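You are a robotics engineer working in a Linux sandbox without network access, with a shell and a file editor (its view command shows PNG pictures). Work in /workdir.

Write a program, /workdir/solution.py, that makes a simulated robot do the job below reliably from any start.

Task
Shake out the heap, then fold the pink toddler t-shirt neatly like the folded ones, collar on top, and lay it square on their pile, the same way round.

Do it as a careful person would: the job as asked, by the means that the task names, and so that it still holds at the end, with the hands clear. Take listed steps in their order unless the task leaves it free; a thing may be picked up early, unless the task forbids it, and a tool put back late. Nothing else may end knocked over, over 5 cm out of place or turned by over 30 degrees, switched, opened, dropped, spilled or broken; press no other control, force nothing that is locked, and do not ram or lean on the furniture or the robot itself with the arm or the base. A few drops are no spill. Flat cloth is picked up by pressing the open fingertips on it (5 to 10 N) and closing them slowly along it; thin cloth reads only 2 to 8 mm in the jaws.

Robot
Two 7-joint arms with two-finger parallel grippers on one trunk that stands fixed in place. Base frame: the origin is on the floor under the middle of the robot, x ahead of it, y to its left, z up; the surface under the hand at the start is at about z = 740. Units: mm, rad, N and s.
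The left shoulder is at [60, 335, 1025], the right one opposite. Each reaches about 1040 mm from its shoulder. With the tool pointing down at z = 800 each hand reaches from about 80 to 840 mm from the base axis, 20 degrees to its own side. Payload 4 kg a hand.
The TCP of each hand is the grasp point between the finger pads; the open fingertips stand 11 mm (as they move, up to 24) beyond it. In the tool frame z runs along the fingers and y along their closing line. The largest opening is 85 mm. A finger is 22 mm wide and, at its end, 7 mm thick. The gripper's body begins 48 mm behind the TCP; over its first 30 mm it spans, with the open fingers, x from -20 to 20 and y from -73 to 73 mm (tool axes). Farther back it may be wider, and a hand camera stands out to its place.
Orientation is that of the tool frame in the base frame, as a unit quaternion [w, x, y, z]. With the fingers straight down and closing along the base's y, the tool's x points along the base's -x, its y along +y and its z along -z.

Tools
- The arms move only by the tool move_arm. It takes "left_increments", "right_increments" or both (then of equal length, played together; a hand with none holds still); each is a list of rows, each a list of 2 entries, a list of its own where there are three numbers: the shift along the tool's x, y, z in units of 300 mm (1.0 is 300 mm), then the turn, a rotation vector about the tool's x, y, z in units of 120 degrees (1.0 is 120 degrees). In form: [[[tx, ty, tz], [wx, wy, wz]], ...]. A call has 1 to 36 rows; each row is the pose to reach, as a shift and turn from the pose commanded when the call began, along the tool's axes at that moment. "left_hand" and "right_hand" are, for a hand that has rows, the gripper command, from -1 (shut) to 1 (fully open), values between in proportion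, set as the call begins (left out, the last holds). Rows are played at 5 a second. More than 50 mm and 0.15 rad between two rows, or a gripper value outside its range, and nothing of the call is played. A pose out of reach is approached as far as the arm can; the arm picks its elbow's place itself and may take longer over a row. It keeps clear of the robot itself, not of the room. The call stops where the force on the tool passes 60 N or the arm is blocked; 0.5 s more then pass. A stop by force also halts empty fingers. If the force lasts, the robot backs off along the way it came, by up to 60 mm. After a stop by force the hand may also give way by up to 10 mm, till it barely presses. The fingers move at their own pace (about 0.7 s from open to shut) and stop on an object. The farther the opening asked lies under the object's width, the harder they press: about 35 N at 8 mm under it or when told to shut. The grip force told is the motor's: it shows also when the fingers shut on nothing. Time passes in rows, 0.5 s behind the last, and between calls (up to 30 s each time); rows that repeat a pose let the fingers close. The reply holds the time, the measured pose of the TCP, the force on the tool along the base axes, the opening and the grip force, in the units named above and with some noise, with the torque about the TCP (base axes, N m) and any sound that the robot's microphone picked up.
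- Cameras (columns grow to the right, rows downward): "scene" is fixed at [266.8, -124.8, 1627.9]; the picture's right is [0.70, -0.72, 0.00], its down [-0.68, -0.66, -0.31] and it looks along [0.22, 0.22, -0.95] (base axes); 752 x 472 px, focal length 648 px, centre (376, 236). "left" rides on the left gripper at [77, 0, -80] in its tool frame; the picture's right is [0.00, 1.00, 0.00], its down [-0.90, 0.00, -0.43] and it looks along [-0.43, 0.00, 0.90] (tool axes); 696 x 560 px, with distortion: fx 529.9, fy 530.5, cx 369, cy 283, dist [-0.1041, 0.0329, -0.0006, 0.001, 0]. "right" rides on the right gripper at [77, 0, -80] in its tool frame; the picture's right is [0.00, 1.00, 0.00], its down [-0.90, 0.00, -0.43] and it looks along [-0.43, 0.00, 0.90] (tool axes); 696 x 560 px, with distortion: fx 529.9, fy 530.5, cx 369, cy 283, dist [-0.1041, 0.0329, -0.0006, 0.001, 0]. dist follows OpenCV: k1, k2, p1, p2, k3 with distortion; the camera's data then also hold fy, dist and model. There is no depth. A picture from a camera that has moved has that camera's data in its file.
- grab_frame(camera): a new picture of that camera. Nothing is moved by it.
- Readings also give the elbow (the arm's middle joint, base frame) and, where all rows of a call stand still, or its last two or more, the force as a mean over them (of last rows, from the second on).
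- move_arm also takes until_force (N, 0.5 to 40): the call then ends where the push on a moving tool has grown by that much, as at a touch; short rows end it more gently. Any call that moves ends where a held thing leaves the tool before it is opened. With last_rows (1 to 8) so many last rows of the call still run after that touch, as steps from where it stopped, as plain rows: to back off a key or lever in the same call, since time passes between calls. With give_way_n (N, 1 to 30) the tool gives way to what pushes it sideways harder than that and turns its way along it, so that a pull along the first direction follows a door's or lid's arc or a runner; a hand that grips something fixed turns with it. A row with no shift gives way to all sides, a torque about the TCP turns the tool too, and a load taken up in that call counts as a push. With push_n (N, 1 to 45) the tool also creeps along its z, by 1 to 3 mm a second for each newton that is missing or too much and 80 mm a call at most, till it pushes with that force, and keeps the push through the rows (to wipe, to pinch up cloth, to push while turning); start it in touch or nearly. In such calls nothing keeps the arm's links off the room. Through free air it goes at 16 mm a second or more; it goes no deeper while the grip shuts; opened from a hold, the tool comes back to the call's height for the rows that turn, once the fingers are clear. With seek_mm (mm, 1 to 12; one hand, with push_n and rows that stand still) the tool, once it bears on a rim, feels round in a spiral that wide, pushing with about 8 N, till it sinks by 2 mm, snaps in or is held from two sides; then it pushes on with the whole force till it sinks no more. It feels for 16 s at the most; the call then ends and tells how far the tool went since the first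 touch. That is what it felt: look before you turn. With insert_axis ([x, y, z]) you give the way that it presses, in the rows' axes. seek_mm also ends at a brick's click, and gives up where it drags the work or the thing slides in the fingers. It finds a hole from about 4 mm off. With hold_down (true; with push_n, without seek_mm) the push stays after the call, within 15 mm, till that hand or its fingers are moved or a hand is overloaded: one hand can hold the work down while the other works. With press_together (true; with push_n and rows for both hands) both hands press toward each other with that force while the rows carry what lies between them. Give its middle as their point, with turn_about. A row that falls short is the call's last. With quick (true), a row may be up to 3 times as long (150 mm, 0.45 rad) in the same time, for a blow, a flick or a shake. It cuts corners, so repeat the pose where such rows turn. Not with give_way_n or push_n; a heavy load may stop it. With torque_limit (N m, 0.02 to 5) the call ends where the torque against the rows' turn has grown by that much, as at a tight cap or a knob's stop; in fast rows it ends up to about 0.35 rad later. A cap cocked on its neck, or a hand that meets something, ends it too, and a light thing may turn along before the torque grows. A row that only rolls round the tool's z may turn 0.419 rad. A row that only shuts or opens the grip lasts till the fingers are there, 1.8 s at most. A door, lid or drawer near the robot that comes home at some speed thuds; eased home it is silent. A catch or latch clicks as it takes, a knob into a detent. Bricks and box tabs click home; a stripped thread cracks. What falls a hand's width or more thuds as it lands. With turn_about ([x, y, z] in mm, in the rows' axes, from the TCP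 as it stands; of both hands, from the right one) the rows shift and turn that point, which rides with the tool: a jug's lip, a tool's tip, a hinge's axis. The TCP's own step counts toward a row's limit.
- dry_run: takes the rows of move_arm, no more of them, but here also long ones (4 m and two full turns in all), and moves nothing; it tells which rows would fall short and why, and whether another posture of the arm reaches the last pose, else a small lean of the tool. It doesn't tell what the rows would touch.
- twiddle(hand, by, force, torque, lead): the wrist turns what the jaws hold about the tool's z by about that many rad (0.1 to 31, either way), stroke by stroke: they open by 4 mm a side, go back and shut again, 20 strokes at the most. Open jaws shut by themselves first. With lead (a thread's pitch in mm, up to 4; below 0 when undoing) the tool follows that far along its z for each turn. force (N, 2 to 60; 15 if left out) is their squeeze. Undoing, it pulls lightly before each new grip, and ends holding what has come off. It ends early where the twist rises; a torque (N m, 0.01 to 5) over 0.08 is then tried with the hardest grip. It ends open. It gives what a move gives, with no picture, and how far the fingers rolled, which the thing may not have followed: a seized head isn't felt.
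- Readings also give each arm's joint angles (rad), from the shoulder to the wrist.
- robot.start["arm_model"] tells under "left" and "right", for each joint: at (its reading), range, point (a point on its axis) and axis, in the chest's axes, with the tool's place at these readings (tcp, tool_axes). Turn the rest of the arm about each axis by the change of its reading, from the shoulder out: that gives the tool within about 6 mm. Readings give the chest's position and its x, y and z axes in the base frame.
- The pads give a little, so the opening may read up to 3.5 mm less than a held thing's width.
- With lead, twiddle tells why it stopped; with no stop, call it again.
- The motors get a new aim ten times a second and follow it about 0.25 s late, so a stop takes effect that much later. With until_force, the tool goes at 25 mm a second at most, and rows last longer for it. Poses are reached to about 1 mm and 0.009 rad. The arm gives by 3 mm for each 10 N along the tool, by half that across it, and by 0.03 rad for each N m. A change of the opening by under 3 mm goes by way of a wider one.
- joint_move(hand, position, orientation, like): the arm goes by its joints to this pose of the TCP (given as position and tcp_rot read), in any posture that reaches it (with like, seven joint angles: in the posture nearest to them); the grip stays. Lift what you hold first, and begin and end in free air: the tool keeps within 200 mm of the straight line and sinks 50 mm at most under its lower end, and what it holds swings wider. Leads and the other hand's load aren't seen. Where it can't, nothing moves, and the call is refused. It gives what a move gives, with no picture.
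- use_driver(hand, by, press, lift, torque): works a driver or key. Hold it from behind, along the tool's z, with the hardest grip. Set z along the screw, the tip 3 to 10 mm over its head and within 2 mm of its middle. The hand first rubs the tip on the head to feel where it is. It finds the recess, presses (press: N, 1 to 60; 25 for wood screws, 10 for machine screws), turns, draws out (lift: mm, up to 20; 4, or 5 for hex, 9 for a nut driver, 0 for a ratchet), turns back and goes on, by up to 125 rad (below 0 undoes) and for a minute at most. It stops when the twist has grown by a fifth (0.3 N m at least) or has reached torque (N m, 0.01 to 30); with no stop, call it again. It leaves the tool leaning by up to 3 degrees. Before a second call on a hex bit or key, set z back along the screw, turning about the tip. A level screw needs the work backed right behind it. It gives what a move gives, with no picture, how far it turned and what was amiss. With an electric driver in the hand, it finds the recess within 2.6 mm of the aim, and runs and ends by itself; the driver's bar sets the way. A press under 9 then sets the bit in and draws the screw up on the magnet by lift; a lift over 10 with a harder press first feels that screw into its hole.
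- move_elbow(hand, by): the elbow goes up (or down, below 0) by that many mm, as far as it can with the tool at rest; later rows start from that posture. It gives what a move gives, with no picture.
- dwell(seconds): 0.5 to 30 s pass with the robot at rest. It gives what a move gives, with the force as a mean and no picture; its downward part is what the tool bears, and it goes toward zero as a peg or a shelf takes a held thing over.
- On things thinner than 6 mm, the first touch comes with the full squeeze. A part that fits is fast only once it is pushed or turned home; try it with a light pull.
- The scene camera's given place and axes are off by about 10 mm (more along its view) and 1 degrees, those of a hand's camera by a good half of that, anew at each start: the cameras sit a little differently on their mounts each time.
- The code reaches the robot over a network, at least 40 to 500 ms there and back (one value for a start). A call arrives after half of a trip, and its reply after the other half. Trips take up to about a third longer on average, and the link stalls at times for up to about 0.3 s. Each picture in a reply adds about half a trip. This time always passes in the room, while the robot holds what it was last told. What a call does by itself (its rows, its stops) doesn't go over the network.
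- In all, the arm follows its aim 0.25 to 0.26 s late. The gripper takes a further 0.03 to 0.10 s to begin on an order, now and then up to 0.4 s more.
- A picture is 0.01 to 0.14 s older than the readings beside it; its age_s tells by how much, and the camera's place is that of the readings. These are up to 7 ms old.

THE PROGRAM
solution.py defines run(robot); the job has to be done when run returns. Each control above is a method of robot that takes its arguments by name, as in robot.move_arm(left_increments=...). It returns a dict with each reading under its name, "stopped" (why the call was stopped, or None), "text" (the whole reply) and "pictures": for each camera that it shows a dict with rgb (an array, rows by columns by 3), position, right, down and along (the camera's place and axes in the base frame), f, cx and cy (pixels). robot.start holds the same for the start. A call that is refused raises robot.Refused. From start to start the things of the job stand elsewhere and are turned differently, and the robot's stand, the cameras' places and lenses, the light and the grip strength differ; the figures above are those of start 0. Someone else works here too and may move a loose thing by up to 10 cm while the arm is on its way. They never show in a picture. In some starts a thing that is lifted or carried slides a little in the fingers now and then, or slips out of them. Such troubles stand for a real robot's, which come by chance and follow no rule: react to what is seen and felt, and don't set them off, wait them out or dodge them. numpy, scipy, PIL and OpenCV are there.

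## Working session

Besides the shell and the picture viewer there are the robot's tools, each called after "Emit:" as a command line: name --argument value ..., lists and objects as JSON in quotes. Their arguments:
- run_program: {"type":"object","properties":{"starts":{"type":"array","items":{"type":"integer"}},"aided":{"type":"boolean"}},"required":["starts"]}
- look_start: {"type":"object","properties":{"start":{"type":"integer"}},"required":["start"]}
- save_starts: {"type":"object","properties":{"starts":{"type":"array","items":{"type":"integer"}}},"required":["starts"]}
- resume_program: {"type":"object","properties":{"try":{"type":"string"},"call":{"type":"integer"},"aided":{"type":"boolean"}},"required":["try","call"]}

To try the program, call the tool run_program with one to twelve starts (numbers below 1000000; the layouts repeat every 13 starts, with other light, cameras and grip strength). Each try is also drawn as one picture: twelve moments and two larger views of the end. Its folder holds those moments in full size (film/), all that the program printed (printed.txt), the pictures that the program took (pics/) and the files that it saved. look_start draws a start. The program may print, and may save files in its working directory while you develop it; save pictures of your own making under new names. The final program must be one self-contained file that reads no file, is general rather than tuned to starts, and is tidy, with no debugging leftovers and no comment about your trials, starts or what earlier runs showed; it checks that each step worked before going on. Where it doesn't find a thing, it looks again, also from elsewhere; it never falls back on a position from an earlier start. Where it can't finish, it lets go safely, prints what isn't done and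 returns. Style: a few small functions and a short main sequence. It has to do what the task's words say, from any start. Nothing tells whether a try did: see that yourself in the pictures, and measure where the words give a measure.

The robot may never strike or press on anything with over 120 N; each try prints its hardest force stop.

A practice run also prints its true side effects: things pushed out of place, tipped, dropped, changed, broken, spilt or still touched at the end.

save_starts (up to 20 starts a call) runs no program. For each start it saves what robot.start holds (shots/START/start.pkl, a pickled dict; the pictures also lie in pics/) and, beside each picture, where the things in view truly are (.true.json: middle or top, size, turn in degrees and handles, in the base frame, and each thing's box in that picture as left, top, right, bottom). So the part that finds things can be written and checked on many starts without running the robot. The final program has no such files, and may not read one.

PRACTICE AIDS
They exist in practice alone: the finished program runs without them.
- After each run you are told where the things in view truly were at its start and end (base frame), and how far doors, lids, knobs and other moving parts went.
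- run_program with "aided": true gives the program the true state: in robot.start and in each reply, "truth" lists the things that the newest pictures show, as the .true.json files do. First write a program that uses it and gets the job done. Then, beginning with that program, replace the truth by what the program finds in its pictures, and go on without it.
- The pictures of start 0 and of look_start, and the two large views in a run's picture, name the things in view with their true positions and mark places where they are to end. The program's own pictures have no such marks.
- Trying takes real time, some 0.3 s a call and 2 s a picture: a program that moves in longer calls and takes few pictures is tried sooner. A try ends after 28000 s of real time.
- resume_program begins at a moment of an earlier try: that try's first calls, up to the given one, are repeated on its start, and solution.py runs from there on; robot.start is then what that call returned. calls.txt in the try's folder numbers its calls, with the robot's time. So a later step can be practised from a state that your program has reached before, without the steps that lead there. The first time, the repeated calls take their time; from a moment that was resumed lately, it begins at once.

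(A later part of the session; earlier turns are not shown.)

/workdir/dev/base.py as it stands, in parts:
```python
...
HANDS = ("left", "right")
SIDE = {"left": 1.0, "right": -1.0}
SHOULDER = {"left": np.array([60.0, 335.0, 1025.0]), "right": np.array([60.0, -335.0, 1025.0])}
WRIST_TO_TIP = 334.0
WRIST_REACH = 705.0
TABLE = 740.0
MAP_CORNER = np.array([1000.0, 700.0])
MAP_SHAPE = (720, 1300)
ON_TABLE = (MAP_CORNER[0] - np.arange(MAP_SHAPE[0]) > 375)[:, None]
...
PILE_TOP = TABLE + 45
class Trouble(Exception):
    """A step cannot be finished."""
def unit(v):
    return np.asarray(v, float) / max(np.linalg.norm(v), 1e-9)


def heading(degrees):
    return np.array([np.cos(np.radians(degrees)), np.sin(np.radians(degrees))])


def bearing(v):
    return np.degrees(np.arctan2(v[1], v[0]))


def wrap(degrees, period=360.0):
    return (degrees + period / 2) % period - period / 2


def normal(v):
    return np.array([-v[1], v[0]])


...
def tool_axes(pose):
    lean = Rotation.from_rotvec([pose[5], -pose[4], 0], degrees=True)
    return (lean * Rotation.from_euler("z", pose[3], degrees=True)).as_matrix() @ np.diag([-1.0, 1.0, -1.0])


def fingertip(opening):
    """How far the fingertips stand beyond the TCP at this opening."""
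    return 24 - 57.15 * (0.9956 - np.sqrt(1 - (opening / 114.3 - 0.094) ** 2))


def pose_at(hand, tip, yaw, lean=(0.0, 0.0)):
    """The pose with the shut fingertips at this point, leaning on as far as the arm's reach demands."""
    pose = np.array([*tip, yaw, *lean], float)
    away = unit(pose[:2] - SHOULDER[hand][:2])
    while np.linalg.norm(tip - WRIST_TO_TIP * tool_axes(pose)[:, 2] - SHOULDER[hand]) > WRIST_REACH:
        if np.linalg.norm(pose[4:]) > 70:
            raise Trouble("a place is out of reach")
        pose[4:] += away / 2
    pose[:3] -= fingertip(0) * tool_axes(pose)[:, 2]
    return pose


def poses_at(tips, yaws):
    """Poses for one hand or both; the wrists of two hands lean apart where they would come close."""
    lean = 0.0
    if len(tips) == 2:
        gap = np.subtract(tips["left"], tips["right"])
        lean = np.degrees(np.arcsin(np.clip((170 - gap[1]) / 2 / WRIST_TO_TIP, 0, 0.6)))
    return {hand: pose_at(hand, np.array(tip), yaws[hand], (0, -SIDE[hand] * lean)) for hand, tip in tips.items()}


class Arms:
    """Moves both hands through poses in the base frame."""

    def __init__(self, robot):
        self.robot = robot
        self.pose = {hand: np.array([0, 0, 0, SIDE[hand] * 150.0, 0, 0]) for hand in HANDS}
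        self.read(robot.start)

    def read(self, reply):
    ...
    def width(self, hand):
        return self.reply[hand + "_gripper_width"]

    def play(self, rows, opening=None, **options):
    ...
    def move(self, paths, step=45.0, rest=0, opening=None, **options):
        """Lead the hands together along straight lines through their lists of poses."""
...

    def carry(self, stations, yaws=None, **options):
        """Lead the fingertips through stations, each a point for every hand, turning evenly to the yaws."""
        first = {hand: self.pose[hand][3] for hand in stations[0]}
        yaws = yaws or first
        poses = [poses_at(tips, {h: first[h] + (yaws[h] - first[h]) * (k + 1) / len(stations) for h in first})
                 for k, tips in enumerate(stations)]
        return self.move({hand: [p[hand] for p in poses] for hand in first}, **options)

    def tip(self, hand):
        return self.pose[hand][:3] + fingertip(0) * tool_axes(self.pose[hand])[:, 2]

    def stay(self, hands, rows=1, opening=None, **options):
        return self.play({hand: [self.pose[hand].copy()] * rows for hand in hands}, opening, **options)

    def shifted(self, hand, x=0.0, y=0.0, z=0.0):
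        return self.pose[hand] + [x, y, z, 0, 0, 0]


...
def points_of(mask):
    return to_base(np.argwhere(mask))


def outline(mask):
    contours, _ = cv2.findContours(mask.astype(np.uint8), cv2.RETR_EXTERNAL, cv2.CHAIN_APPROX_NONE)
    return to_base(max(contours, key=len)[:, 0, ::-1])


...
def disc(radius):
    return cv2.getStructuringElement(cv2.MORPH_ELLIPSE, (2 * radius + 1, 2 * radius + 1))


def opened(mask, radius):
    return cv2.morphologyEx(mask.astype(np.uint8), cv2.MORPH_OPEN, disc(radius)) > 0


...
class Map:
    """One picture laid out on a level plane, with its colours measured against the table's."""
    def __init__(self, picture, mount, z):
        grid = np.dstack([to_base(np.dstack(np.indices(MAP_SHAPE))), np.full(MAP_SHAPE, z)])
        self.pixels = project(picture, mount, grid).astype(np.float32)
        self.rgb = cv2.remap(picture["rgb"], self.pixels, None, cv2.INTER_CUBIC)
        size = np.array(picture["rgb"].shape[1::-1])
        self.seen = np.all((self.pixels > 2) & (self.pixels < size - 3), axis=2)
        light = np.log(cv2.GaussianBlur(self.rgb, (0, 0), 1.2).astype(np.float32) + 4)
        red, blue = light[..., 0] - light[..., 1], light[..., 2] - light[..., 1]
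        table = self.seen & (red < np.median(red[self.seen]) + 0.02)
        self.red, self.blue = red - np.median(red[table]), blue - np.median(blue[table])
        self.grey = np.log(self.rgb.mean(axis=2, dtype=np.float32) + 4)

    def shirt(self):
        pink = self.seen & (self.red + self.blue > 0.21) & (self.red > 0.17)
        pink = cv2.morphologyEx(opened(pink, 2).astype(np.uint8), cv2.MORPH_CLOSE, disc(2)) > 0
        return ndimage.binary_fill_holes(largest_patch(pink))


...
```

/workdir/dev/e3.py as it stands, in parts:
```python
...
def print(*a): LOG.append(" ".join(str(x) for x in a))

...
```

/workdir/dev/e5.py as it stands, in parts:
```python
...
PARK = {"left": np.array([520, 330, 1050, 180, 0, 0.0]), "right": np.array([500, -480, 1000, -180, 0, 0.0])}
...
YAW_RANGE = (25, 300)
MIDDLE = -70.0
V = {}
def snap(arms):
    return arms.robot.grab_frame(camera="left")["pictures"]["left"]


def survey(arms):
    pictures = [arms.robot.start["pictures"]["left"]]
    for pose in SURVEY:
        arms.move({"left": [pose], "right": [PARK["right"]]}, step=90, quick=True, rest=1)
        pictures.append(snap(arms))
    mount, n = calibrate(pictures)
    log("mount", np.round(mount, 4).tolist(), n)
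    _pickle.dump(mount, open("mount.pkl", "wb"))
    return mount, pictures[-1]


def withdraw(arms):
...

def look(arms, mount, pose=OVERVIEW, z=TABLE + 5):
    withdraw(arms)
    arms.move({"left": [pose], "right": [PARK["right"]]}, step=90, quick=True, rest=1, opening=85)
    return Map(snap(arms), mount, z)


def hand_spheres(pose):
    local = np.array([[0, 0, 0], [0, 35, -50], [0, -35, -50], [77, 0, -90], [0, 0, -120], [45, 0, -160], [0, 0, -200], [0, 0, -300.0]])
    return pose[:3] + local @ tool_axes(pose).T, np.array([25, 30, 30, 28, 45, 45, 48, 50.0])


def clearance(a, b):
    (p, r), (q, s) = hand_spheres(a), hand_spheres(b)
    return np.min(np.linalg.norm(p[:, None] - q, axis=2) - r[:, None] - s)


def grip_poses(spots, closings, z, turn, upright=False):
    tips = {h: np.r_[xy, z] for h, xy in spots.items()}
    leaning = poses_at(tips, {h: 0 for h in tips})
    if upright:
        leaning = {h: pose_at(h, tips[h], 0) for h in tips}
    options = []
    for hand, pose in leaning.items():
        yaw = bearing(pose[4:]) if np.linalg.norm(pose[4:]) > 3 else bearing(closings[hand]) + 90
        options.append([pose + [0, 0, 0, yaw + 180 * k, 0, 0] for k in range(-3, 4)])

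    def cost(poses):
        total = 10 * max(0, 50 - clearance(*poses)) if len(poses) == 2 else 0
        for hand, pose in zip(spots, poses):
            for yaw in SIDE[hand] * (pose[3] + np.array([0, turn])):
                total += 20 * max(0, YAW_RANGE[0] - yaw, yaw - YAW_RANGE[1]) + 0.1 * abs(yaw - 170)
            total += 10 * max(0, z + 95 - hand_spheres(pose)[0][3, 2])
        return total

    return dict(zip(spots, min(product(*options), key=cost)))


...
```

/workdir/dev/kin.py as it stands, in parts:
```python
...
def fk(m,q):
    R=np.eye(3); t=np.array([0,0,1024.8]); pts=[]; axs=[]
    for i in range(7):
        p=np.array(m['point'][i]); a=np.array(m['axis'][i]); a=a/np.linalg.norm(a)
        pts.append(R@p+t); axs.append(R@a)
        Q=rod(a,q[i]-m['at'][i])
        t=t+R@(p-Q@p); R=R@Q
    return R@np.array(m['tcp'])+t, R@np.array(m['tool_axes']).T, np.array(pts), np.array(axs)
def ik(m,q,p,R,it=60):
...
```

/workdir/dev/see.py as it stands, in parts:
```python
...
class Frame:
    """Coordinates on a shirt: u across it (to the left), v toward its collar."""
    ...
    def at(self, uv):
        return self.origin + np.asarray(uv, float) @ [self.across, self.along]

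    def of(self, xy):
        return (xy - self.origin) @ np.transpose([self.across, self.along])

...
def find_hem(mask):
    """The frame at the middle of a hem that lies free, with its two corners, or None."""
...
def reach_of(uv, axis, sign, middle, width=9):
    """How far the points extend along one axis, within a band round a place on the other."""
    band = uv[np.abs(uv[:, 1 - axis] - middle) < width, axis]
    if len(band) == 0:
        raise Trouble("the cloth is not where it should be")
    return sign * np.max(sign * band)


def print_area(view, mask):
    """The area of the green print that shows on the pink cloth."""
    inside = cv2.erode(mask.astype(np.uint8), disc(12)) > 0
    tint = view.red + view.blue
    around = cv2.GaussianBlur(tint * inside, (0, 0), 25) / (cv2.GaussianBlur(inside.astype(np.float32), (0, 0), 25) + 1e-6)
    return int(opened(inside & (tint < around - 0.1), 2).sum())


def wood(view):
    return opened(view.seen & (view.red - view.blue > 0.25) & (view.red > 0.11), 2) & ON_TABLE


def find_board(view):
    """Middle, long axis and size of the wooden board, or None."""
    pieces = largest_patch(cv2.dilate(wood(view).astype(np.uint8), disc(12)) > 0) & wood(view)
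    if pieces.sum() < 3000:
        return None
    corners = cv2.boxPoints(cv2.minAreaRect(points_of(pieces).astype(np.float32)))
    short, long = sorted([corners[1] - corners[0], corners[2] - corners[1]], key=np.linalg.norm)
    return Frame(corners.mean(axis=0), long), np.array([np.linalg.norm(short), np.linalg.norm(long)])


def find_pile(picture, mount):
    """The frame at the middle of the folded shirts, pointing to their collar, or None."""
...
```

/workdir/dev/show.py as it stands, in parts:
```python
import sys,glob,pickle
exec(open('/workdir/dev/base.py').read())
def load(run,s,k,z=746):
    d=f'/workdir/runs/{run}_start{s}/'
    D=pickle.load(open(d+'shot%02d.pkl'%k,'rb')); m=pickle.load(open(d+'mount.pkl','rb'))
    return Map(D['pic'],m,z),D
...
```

View /workdir/tmp/a.png

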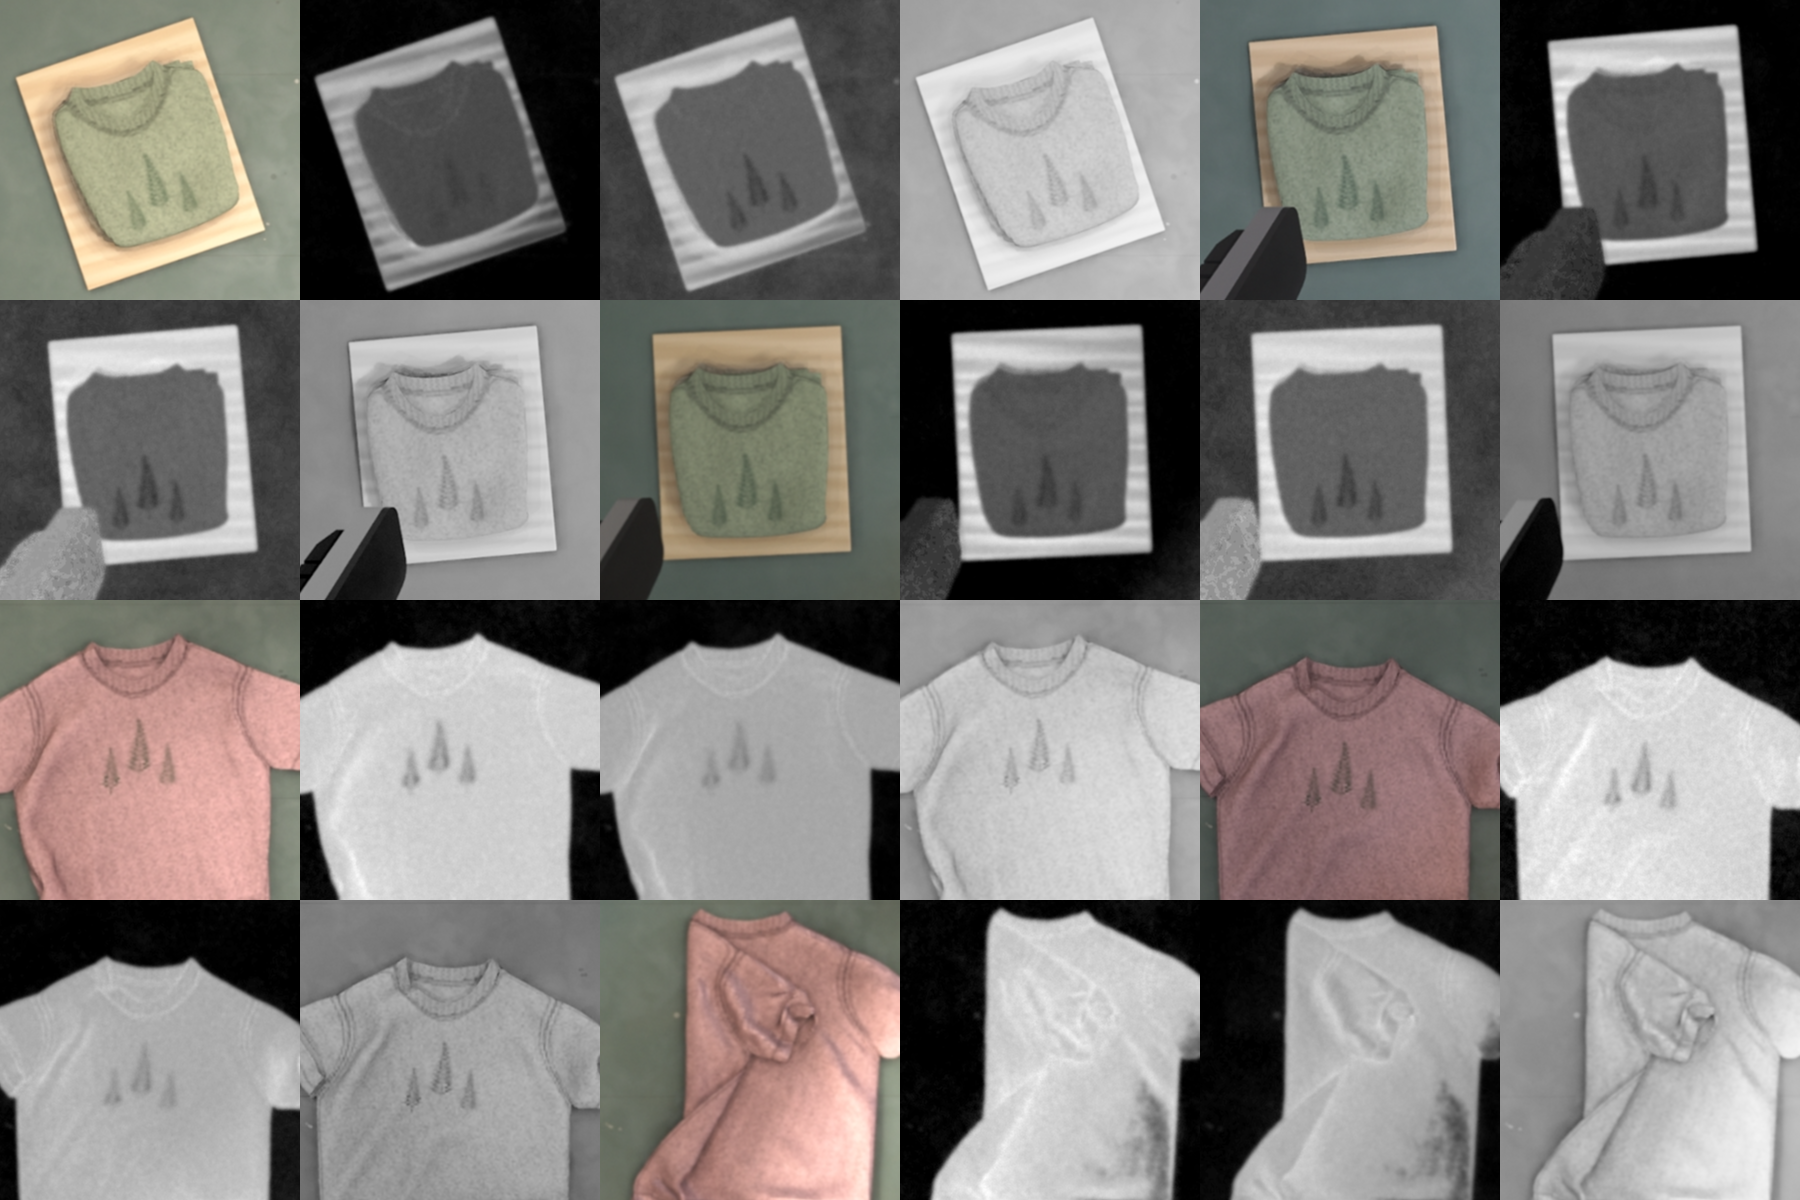

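```bash
cd /workdir && python3 - <<'E'
s=open('dev/see.py').read()
a=s.index('def print_area'); b=s.index('def find_board')
s=s[:a]+'''def print_area(view, mask):
    """The area of the print that shows: it is both darker and greener than the cloth round it."""
    inside = cv2.erode(mask.astype(np.uint8), disc(10)).astype(np.float32)

    def below_surroundings(image):
        return cv2.GaussianBlur(image * inside, (0, 0), 14) / (cv2.GaussianBlur(inside, (0, 0), 14) + 1e-6) - image

    darker = below_surroundings(cv2.GaussianBlur(view.grey, (0, 0), 1.5)) > 0.04
    return int(opened((inside > 0) & darker & (below_surroundings(view.red + view.blue) > 0.025), 2).sum())


'''+s[b:]
s=s.replace('wood(view)','view.wood()')
open('dev/see.py','w').write(s)
s=open('dev/base.py').read()
s=s.replace('''        pink = self.seen & (self.red + self.blue > 0.21) & (self.red > 0.17)
''','''        pink = (self.red + self.blue > 0.21) & (self.red > 0.17) | self.glare & (self.blue > -0.03)
        pink &= self.seen
''')
s=s.replace('''    def shirt(self):''','''    def wood(self):
        brown = (self.red - self.blue > 0.25) & (self.red > 0.11) | self.glare & (self.blue < -0.05)
        return opened(self.seen & ON_TABLE & brown, 2)

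    def shirt(self):''')
s=s.replace('''        self.grey =''','''        self.glare = self.rgb[..., 0] > 245
        self.grey =''')
a=s.index('def pose_at'); b=s.index('def poses_at')
s=s[:a]+'''def pose_at(hand, tip, yaw, lean=(0.0, 0.0), only=None):
    """The pose with the shut fingertips at this point, leaning on as far as the arm's reach demands.

    With only, it leans along that line for as long as that helps."""
    pose = np.array([*tip, yaw, *lean], float)
    while True:
        away = tip - WRIST_TO_TIP * tool_axes(pose)[:, 2] - SHOULDER[hand]
        if np.linalg.norm(away) <= WRIST_REACH:
            pose[:3] -= fingertip(0) * tool_axes(pose)[:, 2]
            return pose
        if np.linalg.norm(pose[4:]) > 70:
            raise Trouble("a place is out of reach")
        away = unit(away[:2])
        pose[4:] += 0.5 * (only * np.sign(only @ away) if only is not None and abs(only @ away) > 0.45 else away)


'''+s[b:]
open('dev/base.py','w').write(s)
E
cat > tmp/p.py <<'E'
import sys; sys.path.insert(0,'dev')
from show import *
exec(open('dev/see.py').read()); 
def log(*a): print(*a,end=' ')
for s,k in [(0,10),(2,8),(4,8),(5,8),(7,8),(9,10),(1,7),(1,10),(9,7),(3,8),(6,7),(8,7),(11,9),(8,8),(3,9),(3,7),(10,9)]:
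    M,D=load('007',s,k); print(s,k,print_area(M,M.shirt()),M.shirt().sum()//100,end=' | ')
print()
for s in (6,10):
    M,D=load('007',s,2); m=pickle.load(open(f'runs/007_start{s}/mount.pkl','rb'))
    t=[t for t in D['truth'] if 'folded' in t['name']]; t=max(t,key=lambda t:t['centre'][2])
    f=find_pile(D['pic'],m)
    print(s, f and (np.round(f.of(np.array(t['centre'][:2]))),round(bearing(f.along)-t['yaw']-90,1)))
E
python3 tmp/p.py
```

```text
0 10 1286 839 | 2 8 1249 889 | 4 8 1160 769 | 5 8 1321 810 | 7 8 1227 792 | 9 10 1109 822 | 1 7 1032 665 | 1 10 1147 694 | 9 7 1064 725 | 3 8 0 879 | 6 7 0 832 | 8 7 0 916 | 11 9 0 716 | 8 8 0 700 | 3 9 0 616 | 3 7 0 760 | 10 9 0 571 | 
pile [200. 239.] [156. 164.] [13. -5.] 6 (array([-3.,  4.]), np.float64(-1.1))
pile [201. 241.] [168. 180.] [12. 16.] 10 (array([  8., -13.]), np.float64(-180.9))
```

```bash
cd /workdir && python3 - <<'E'
s=open('dev/base.py').read()
a=s.index('def poses_at'); b=s.index('class Arms')
s=s[:a]+'''def lean_apart(tips):
    """The leans that keep the wrists of two hands apart when their fingertips are at these points."""
    gap = tips["left"][1] - tips["right"][1] if len(tips) == 2 else np.inf
    lean = np.degrees(np.arcsin(np.clip((170 - gap) / 2 / WRIST_TO_TIP, 0, 0.6)))
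    return {hand: np.array([0, -SIDE[hand] * lean]) for hand in tips}


'''+s[b:]
a=s.index('    def carry'); b=s.index('    def tip(')
s=s[:a]+'''    def carry(self, stations, turn=0.0, lean=(0.0, 0.0), **options):
        """Lead the fingertips through stations, each a point for every hand, turning and leaning evenly."""
        paths = {hand: [] for hand in stations[0]}
        for part, tips in zip(np.linspace(0, 1, len(stations) + 1)[1:], stations):
            for hand, apart in lean_apart(tips).items():
                paths[hand].append(pose_at(hand, np.array(tips[hand]), self.pose[hand][3] + turn * part,
                                           apart + np.multiply(lean, part)))
        return self.move(paths, **options)

'''+s[b:]
open('dev/base.py','w').write(s)
e=open('dev/e5.py').read()
head=e[:e.index('def look(')]
mid=e[e.index('def hand_spheres'):e.index('def grip_poses')]
new='''def look(arms, mount, centre=(556, MIDDLE), height=1240, z=TABLE + 5):
    withdraw(arms)
    y = max(centre[1], -50)
    pose = np.array([centre[0] - 36, y, height, 180, 25, np.degrees(np.arctan2(centre[1] - y, 600))])
    arms.move({"left": [pose], "right": [PARK["right"]]}, step=90, quick=True, rest=1, opening=85)
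    return Map(snap(arms), mount, z)


'''+mid+'''def grip_poses(spots, closings, z, turn):
    tips = {h: np.r_[xy, z] for h, xy in spots.items()}
    options = []
    for hand, apart in lean_apart(tips).items():
        hinge = normal(unit(closings[hand]))
        pose = pose_at(hand, tips[hand], bearing(hinge), hinge * (hinge @ apart), hinge)
        options.append([pose + [0, 0, 0, 180 * k, 0, 0] for k in range(-3, 4)])

    def cost(poses):
        total = 10 * max(0, 50 - clearance(*poses)) if len(poses) == 2 else 0
        for hand, pose in zip(spots, poses):
            for yaw in SIDE[hand] * (pose[3] + np.array([0, turn])):
                total += 20 * max(0, YAW_RANGE[0] - yaw, yaw - YAW_RANGE[1]) + 0.1 * abs(yaw - 170)
            total += 10 * max(0, z + 95 - hand_spheres(pose)[0][3, 2])
        return total

    return dict(zip(spots, min(product(*options), key=cost)))


def pinch(arms, spots, closings, turn=0.0, opening=28, push=6, floor=TABLE):
    poses = grip_poses(spots, closings, floor, turn)
    log("pinch", {h: np.round(p).tolist() for h, p in poses.items()}, round(clearance(*poses.values())) if len(poses) == 2 else "")
    paths = {h: [PARK[h]] for h in HANDS}
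    for hand, pose in poses.items():
        pose[2] += 6 + 11 * np.sin(np.radians(np.linalg.norm(pose[4:])))
        paths[hand] = [pose_at(hand, np.r_[spots[hand] + [0, SIDE[hand] * 110], 960], pose[3], pose[4:]), pose + [0, 0, 90, 0, 0, 0]]
    if "left" not in spots:
        arms.move({"left": paths.pop("left")}, step=90, quick=True)
    arms.move(paths, step=90, quick=True, opening=opening, rest=1)
    arms.move({h: [p] for h, p in poses.items()}, step=30)
    for _ in range(3):
        arms.stay(spots, 3, push_n=push)
        if all(arms.reply[h + "_force"][2] > 3 for h in spots):
            break
    arms.stay(spots, opening=0, push_n=push)
    if all(arms.width(h) > 1.5 for h in spots):
        return True
    log("MISSED")
    let_go(arms, spots)
    return False


def shake(arms, hands, stroke=70, times=2):
    arms.play({h: [arms.shifted(h, z=-stroke), arms.shifted(h)] * times + [arms.shifted(h)] for h in hands}, quick=True)


def let_go(arms, hands, opening=35):
    arms.stay(hands, opening=opening)


def corner_spot(mask, tip, inset=14):
    pts = points_of(mask)
    inward = unit(pts[np.linalg.norm(pts - tip, axis=1) < 45].mean(0) - tip)
    return tip + inset * inward, inward


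def hang_by_one(arms, mask, tip):
    xy, inward = corner_spot(mask, tip)
    if not pinch(arms, {"right": xy}, {"right": inward}, opening=36):
        return False
    arms.carry([{"right": p} for p in (np.r_[xy, 880], (560, 60, 1165))])
    shake(arms, ["right"])
    arms.carry([{"right": p} for p in ((560, 120, 1125), (560, -290, 751))])
    let_go(arms, ["right"])
    return True


def hang_by_two(arms, spots, closings, turn, start, end, drop, opening=28):
    if not pinch(arms, spots, closings, turn, opening):
        return False
    chord, mid = spots["left"] - spots["right"], (spots["left"] + spots["right"]) / 2
    start, end, span = np.array(start), np.array(end), np.linalg.norm(chord) - 4

    def pair(centre, z, span, part=1.0):
        return {h: np.r_[centre + SIDE[h] * heading(bearing(chord) + turn * part) * span / 2, TABLE + z] for h in HANDS}

    top = np.array([570, MIDDLE])
    arms.carry([pair(mid, 70, span, 0)])
    arms.carry([pair(mid + (top - mid) * part, 70 + 315 * min(1, 1.4 * part), span, part) for part in (1 / 3, 2 / 3, 1)], turn)
    arms.carry([pair(top, 385, 460)], until_force=3, step=5)
    span = np.linalg.norm(arms.tip("left") - arms.tip("right")) - 10
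    log("span", span)
    arms.carry([pair(top, 385, span)])
    shake(arms, HANDS)
    way = unit(end - start)
    arms.carry([pair(start, drop, span), pair(end - 35 * way, 16, span), pair(end, 8, span)])
    let_go(arms, HANDS)
    return True


def by_hand(points):
    bias = np.array([0.15 * np.sign(points[0][1] + points[1][1]), 1])
    return dict(zip(HANDS, sorted(points, key=lambda p: -(p @ bias))))


def hang_by_tips(arms, mask, corners):
    grips = {h: corner_spot(mask, p) for h, p in by_hand(corners).items()}
    spots = {h: g[0] for h, g in grips.items()}
    turn = wrap(90 - bearing(spots["left"] - spots["right"]))
    return hang_by_two(arms, spots, {h: g[1] for h, g in grips.items()}, turn, (830, MIDDLE), (440, MIDDLE), 345, 36)


def hang_by_hem(arms, mask, frame, corners):
    uv = frame.of(points_of(mask))
    u = np.linalg.norm(corners[0] - corners[1]) / 2 - 17
    spots = by_hand([frame.at([s * u, reach_of(uv, 1, -1, s * u) + 6]) for s in (1, -1)])
    turn = wrap(90 - bearing(frame.along))
    if abs(turn) > 115:
        turn = wrap(turn + 180)
    return hang_by_two(arms, spots, {h: frame.along for h in HANDS}, turn, (570, 85), (570, -295), 335)


def hang_by_shoulders(arms, mask, frame, flip):
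    uv = frame.of(points_of(mask))
    neck = uv[uv[:, 1] > uv[:, 1].max() - 22, 0].mean()
    spots = {}
    for hand in HANDS:
        u = neck + V["shoulder"] * SIDE[hand] * (-1 if flip else 1)
        spots[hand] = frame.at([u, reach_of(uv, 1, 1, u, 3) - 8])
    turn = wrap(90 - bearing(spots["left"] - spots["right"]))
    return hang_by_two(arms, spots, {h: frame.along for h in HANDS}, turn, (385, MIDDLE), (728, MIDDLE), 305)


def fold(arms, spots, goals, closing, end=14):
    if not pinch(arms, spots, {h: closing for h in spots}, opening=V["open"]):
        return False
    stations = []
    for angle in np.radians([15, 40, 65, 90, 115, 140, 165, 180]):
        stations.append({h: np.r_[spots[h] + (goals[h] - spots[h]) * (1 - np.cos(angle)) / 2,
                                  TABLE + end * min(1, angle) + 0.8 * np.linalg.norm(goals[h] - spots[h]) / 2 * np.sin(angle)] for h in spots})
    arms.carry(stations, step=20)
    let_go(arms, spots, 30)
    if V["sweep"]:
        arms.move({h: [arms.shifted(h, *(V["sweep"] * unit(goals[h] - spots[h])), 5)] for h in spots}, step=10)
    return True


def side_fold(arms, frame, side, mask, line):
    uv = frame.of(points_of(mask)) * [side, 1]
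    v = reach_of(uv, 1, -1, 100) + 14
    hem = np.array([reach_of(uv, 0, 1, v) - 6, v])
    sleeve = uv[uv[:, 1] > 160]
    sleeve = sleeve[np.argmax(sleeve @ [1, 0.3])] - [12, 0]
    log("side fold", side, hem, sleeve, line)
    grips = {"left": sleeve, "right": hem} if side > 0 else {"right": sleeve, "left": hem}
    line += V["open"] / 2 - 6
    fold(arms, {h: frame.at(g * [side, 1]) for h, g in grips.items()}, {h: frame.at([side * (2 * line - g[0]), g[1]]) for h, g in grips.items()}, frame.across)


def half_fold(arms, frame, mask):
    uv = frame.of(points_of(mask))
    line = uv[:, 1].max() - 172 - (V["open"] / 2 - 3)
    spots, goals = {}, {}
    for h in HANDS:
        u = reach_of(uv, 0, SIDE[h], 40) - SIDE[h] * 22
        v = reach_of(uv, 1, -1, u) + 6
        spots[h], goals[h] = frame.at([u, v]), frame.at([u, 2 * line - v])
    fold(arms, spots, goals, frame.along, 24)


def transfer(arms, frame, mask, pile):
    uv = frame.of(points_of(mask))
    v = reach_of(uv, 1, -1, 0, 30)
    u = (reach_of(uv, 0, 1, v + 30) + reach_of(uv, 0, -1, v + 30)) / 2
    turn = wrap(bearing(pile.along) - bearing(frame.along)) - 180
    if not pinch(arms, {"left": frame.at([u, v + V["edge"]])}, {"left": frame.along}, turn, V["topen"]):
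        return
    arms.carry([{"left": np.r_[frame.at([u, v + dv]), TABLE + z]} for dv, z in ((15, 60), (70, 150), (100, 260))], step=25)
    start = np.r_[pile.at([0, 130]), PILE_TOP + 215]
    arms.carry([{"left": arms.tip("left") + (start - arms.tip("left")) * part} for part in (0.25, 0.5, 0.75, 1)], turn)
    arms.robot.grab_frame(camera="scene")
    arms.carry([{"left": np.r_[pile.at([0, s]), PILE_TOP + z]} for s, z in ((130, 160), (90, 150), (20, 90), (-45, 30), (-84, 14))], lean=pile.along * V["roll"], step=15)
    let_go(arms, ["left"], 30)
    arms.move({"left": [arms.shifted("left", *(-25 * pile.along), 25)]}, step=15)


def variant(robot):
    table = {628: 0, 625: 1, 627: 2, 537: 3, 651: 4, 552: 5, 660: 6, 598: 7, 522: 8, 524: 9, 544: 10, 570: 11}
    x = max((t for t in robot.start["truth"] if "folded" in t["name"]), key=lambda t: t["centre"][2])["centre"][0] if any("folded" in t["name"] for t in robot.start["truth"]) else 0
    return table.get(int(x), int(robot.start["left_position"][0]) % 12)


def run(robot):
    arms = Arms(robot)
    k = variant(robot)
    V.update(sweep=[0, 30][k % 2], open=[28, 20][k // 2 % 2], shoulder=[85, 100, 115][k // 4], roll=[0, 30][k % 3 == 0], edge=[8, 16][k // 6], topen=[30, 45][k % 3 == 1])
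    log("variant", k, V)
    mount, pictures = survey(arms)
    board = find_board(Map(pictures[2], mount, TABLE + 5))[0]
    mask = Map(pictures[-1], mount, TABLE + 6).shirt()
    hang_by_one(arms, mask, tips(mask, 35)[0])
    last = "one"
    for _ in range(8):
        view = look(arms, mount, (556, -140 if last == "hem" else MIDDLE))
        mask = view.shirt()
        hem = find_hem(mask)
        front = print_area(view, mask) > 300
        log("area", mask.sum() / 100, "hem", hem and np.round(hem[1]).tolist(), "front", front)
        c = outline(mask)
        if last == "shoulders" and hem and mask.sum() > 76000 and not front:
            break
        if hem and last == "hem":
            hang_by_shoulders(arms, mask, hem[0], front)
            last = "shoulders"
        elif hem:
            hang_by_hem(arms, mask, *hem)
            last = "hem"
        elif last == "two":
            far = c[np.argmax(c[:, 0])]
            ends = [c[np.argmax(c @ [-0.5, s])] for s in (1, -1)]
            hang_by_tips(arms, mask, [far, max(ends, key=lambda p: np.linalg.norm(p - far))])
        else:
            d = np.linalg.norm(c[::3, None] - c[::3], axis=2)
            hang_by_tips(arms, mask, c[::3][list(np.unravel_index(d.argmax(), d.shape))])
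            last = "two"
    else:
        return
    frame = hem[0]
    side_fold(arms, frame, 1, mask, 80)
    mask = look(arms, mount).shirt()
    side_fold(arms, frame, -1, mask, 160 - reach_of(frame.of(points_of(mask)), 0, 1, 160, 60))
    half_fold(arms, frame, look(arms, mount).shirt())
    mask = look(arms, mount, (600, MIDDLE), z=TABLE + 12).shirt()
    look(arms, mount, board.origin, 1150)
    pile = find_pile(LAST[0], mount)
    log("pile", pile.origin, bearing(pile.along))
    transfer(arms, frame, mask, pile)
    look(arms, mount, board.origin, 1150)
'''
head=head.replace('return mount, pictures[-1]','return mount, pictures').replace('''    return arms.robot.grab_frame(camera="left")["pictures"]["left"]''','''    LAST[0] = arms.robot.grab_frame(camera="left")["pictures"]["left"]
    return LAST[0]''').replace('V = {}','V = {}\nLAST = [None]')
open('dev/e6.py','w').write(head+new)
E
cat dev/base.py dev/see.py dev/e6.py dev/log.py > solution.py
cat > dev/fake.py <<'E'
"""Kinematic stand-in: replays recorded pictures, follows rows with my own IK, reports gaps and reach errors."""
import sys,pickle,os; sys.path.insert(0,'/workdir/dev')
import kin,kin2,numpy as np
from scipy.spatial.transform import Rotation as R
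class Fake:
    Refused=RuntimeError
    def __init__(s,start=3,pics=None,quiet=False):
        s.start=pickle.load(open(f'/workdir/shots/{start}/start.pkl','rb')); s.M=s.start['arm_model']; s.pics=pics; s.t=0; s.quiet=quiet
        s.p={h:np.array(s.start[h+'_position'],float) for h in ('left','right')}
        s.R={h:R.from_quat(np.roll(s.start[h+'_tcp_rot'],-1)) for h in s.p}
        s.q={h:np.array(s.M[h]['at']) for h in s.p}; s.pts={h:kin.fk(s.M[h],s.q[h])[2] for h in s.p}; s.w={h:85 for h in s.p}
    def reply(s):
        r=dict(stopped=None,text='',time=s.t)
        for h in s.p: r.update({h+'_position':s.p[h].copy(),h+'_tcp_rot':np.roll(s.R[h].as_quat(),1),h+'_force':[0,0,6],h+'_gripper_width':s.w[h],h+'_elbow':s.pts[h][3]})
        return r
    def dwell(s,seconds): return s.reply()
    def grab_frame(s,camera): return dict(s.reply(),pictures={camera:s.pics.pop(0) if camera=='left' else {}})
    def move_arm(s,**k):
        H=[h for h in s.p if h+'_increments' in k]; p0=dict(s.p); R0=dict(s.R); gap=1e9; err=0; q7=0; ey=0; low=1e9
        n=len(k[H[0]+'_increments']); assert n<=36
        for i in range(n):
            for h in H:
                t,w=k[h+'_increments'][i]; p=p0[h]+R0[h].apply(np.array(t)*300); r=R0[h]*R.from_rotvec(np.array(w)*120,degrees=True)
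                f=3 if k.get('quick') else 1
                assert np.linalg.norm(p-s.p[h])<=50*f and (s.R[h].inv()*r).magnitude()<=.15*f,('row too long',np.linalg.norm(p-s.p[h]),(s.R[h].inv()*r).magnitude())
                s.p[h],s.R[h]=p,r
                s.q[h],e,a,s.pts[h]=kin.ik(s.M[h],s.q[h],p,r.as_matrix()); err=max(err,e+300*a); q7=max(q7,abs(s.q[h][6])); ey=max(ey,s.pts['left'][:,1].max())
            c=[np.vstack([np.linspace(a,b,12) for L in [[s.pts[h][1],s.pts[h][3],s.pts[h][5],s.p[h]-s.R[h].apply([0,0,100])]] for a,b in zip(L,L[1:])]) for h in s.p]
            gap=min(gap,np.linalg.norm(c[0][:,None]-c[1],axis=2).min()-92)
            if k.get('until_force') and i>=2: break
        for h in H:
            if h+'_hand' in k: s.w[h]=max(4,(k[h+'_hand']+1)*42.5)
        s.t+=n*.2+.6
        if gap<50 or err>3 or q7>2.9 or ey>520:
            f=sys._getframe(1); N=[]
            while f: N.append(f.f_code.co_name); f=f.f_back
            print('  ',[x for x in N if x not in('play','move','call','<module>')][:3],'gap %.0f err %.0f q7 %.1f ey %.0f'%(gap,err,q7,ey),{h:np.round(s.p[h]).tolist() for h in H})
        return dict(s.reply(),stopped='force' if k.get('until_force') else None)
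E
cat > tmp/p.py <<'E'
import sys; sys.path.insert(0,'dev')
from fake import *
exec(open('solution.py').read().split('# ---- development')[0]); log=lambda *a:None
V.update(sweep=30,open=28,shoulder=100,roll=30,edge=8,topen=30)
TPL=np.array([(126,0),(126,200),(168,190),(212,253),(105,308),(47,338),(0,325)]); TPL=np.vstack([TPL,(TPL*[-1,1])[::-1]])
def mk(fr,poly=TPL):
    m=np.zeros(MAP_SHAPE,'u1'); cv2.fillPoly(m,[(MAP_CORNER-fr.at(poly))[:,::-1].astype('i4')],1); return m>0
def ov(arms,c=(556,MIDDLE),h=1240):
    withdraw(arms); y=max(c[1],-50)
    arms.move({"left":[np.array([c[0]-36,y,h,180,25,np.degrees(np.arctan2(c[1]-y,600))])],"right":[PARK["right"]]},step=90,quick=True)
for flip in (0,1):
    r=Fake(); arms=Arms(r); ov(arms)
    fr=Frame((660,-70),(-1,0)) if flip else Frame((420,-70),(1,0)); m=mk(fr); print('hem'); hang_by_hem(arms,m,*find_hem(m)); ov(arms,(556,-140))
    fr=Frame((570,-303),(0,1)); m=mk(fr); print('sh',flip); hang_by_shoulders(arms,m,fr,flip); ov(arms)
fr=Frame((425,-70),(1,0)); m=mk(fr)
for s in (1,-1): print('side'); side_fold(arms,fr,s,m,80); ov(arms)
print('half'); half_fold(arms,fr,mk(fr,np.array([(80,0),(80,335),(-80,335),(-80,0)]))); ov(arms,(600,MIDDLE))
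for c,d in [((660,306),20),((598,450),29),((651,356),-13),((522,421),4),((524,349),21)]:
    print('transfer',c); ov(arms,c,1150); transfer(arms,fr,mk(fr,np.array([(80,150),(80,325),(-80,325),(-80,150)])),Frame(c,heading(d)))
E
python3 tmp/p.py
```

```text
hem
sh 0
   ['pinch', 'hang_by_two', 'hang_by_shoulders'] gap 23 err 0 q7 0.7 ey 334 {'left': [470.0, 1.0, 860.0], 'right': [670.0, 1.0, 860.0]}
   ['pinch', 'hang_by_two', 'hang_by_shoulders'] gap 25 err 0 q7 0.6 ey 334 {'left': [470.0, 1.0, 770.0], 'right': [670.0, 1.0, 770.0]}
   ['stay', 'pinch', 'hang_by_two'] gap 34 err 0 q7 0.6 ey 334 {'left': [470.0, 1.0, 770.0], 'right': [670.0, 1.0, 770.0]}
   ['stay', 'pinch', 'hang_by_two'] gap 34 err 0 q7 0.6 ey 334 {'left': [470.0, 1.0, 770.0], 'right': [670.0, 1.0, 770.0]}
hem
sh 1
   ['pinch', 'hang_by_two', 'hang_by_shoulders'] gap 6 err 0 q7 0.8 ey 335 {'left': [670.0, 1.0, 860.0], 'right': [470.0, 1.0, 860.0]}
   ['pinch', 'hang_by_two', 'hang_by_shoulders'] gap 8 err 0 q7 0.9 ey 335 {'left': [670.0, 1.0, 770.0], 'right': [470.0, 1.0, 770.0]}
   ['stay', 'pinch', 'hang_by_two'] gap 17 err 0 q7 0.9 ey 335 {'left': [670.0, 1.0, 770.0], 'right': [470.0, 1.0, 770.0]}
   ['stay', 'pinch', 'hang_by_two'] gap 17 err 0 q7 0.9 ey 335 {'left': [670.0, 1.0, 770.0], 'right': [470.0, 1.0, 770.0]}
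side
side
half
   ['pinch', 'fold', 'half_fold'] gap 44 err 0 q7 2.4 ey 334 {'left': [431.0, -10.0, 861.0], 'right': [431.0, -130.0, 861.0]}
   ['pinch', 'fold', 'half_fold'] gap 44 err 0 q7 2.5 ey 334 {'left': [431.0, -10.0, 771.0], 'right': [431.0, -130.0, 771.0]}
   ['stay', 'pinch', 'fold'] gap 44 err 0 q7 2.5 ey 334 {'left': [431.0, -10.0, 771.0], 'right': [431.0, -130.0, 771.0]}
   ['stay', 'pinch', 'fold'] gap 44 err 0 q7 2.5 ey 334 {'left': [431.0, -10.0, 771.0], 'right': [431.0, -130.0, 771.0]}
   ['carry', 'fold', 'half_fold'] gap 44 err 1 q7 2.5 ey 335 {'left': [721.0, -9.0, 788.0], 'right': [723.0, -130.0, 788.0]}
transfer (660, 306)
transfer (598, 450)
transfer (651, 356)
   ['carry', 'transfer'] gap 565 err 0 q7 3.1 ey 487 {'left': [557.0, 378.0, 820.0]}
   ['stay', 'let_go', 'transfer'] gap 575 err 0 q7 3.1 ey 487 {'left': [557.0, 378.0, 820.0]}
   ['transfer'] gap 575 err 0 q7 3.1 ey 483 {'left': [533.0, 383.0, 845.0]}
transfer (522, 421)
   ['withdraw', 'ov'] gap 576 err 0 q7 3.0 ey 478 {'left': [533.0, 443.0, 975.0], 'right': [500.0, -480.0, 1000.0]}
   ['carry', 'transfer'] gap 573 err 18 q7 3.0 ey 621 {'left': [426.0, 414.0, 820.0]}
   ['stay', 'let_go', 'transfer'] gap 573 err 18 q7 3.0 ey 621 {'left': [426.0, 414.0, 820.0]}
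   ['transfer'] gap 573 err 32 q7 3.0 ey 594 {'left': [401.0, 413.0, 845.0]}
transfer (524, 349)
   ['withdraw', 'ov'] gap 573 err 22 q7 3.0 ey 468 {'left': [401.0, 473.0, 975.0], 'right': [500.0, -480.0, 1000.0]}
```

```bash
cd /workdir && python3 - <<'E'
s=open('dev/e6.py').read()
s=s.replace('''        pose = pose_at(hand, tips[hand], bearing(hinge), hinge * (hinge @ apart), hinge)
''','''        if tips[hand][0] < max(tip[0] for tip in tips.values()) - 100:
            apart[0] = BACK * abs(apart[1])
        pose = pose_at(hand, tips[hand], bearing(hinge), hinge * (hinge @ apart), hinge)
''').replace('V = {}','V = {}\nBACK = 1.5').replace('roll=[0, 30]','roll=[0, 15]')
open('dev/e6.py','w').write(s)
E
cat dev/base.py dev/see.py dev/e6.py dev/log.py > solution.py; sed -i 's/roll=30/roll=15/' tmp/p.py; python3 tmp/p.py | grep -v "'stay'" | grep -v half_fold
```

```text
hem
sh 0
hem
sh 1
side
side
half
transfer (660, 306)
transfer (598, 450)
transfer (651, 356)
transfer (522, 421)
transfer (524, 349)
```

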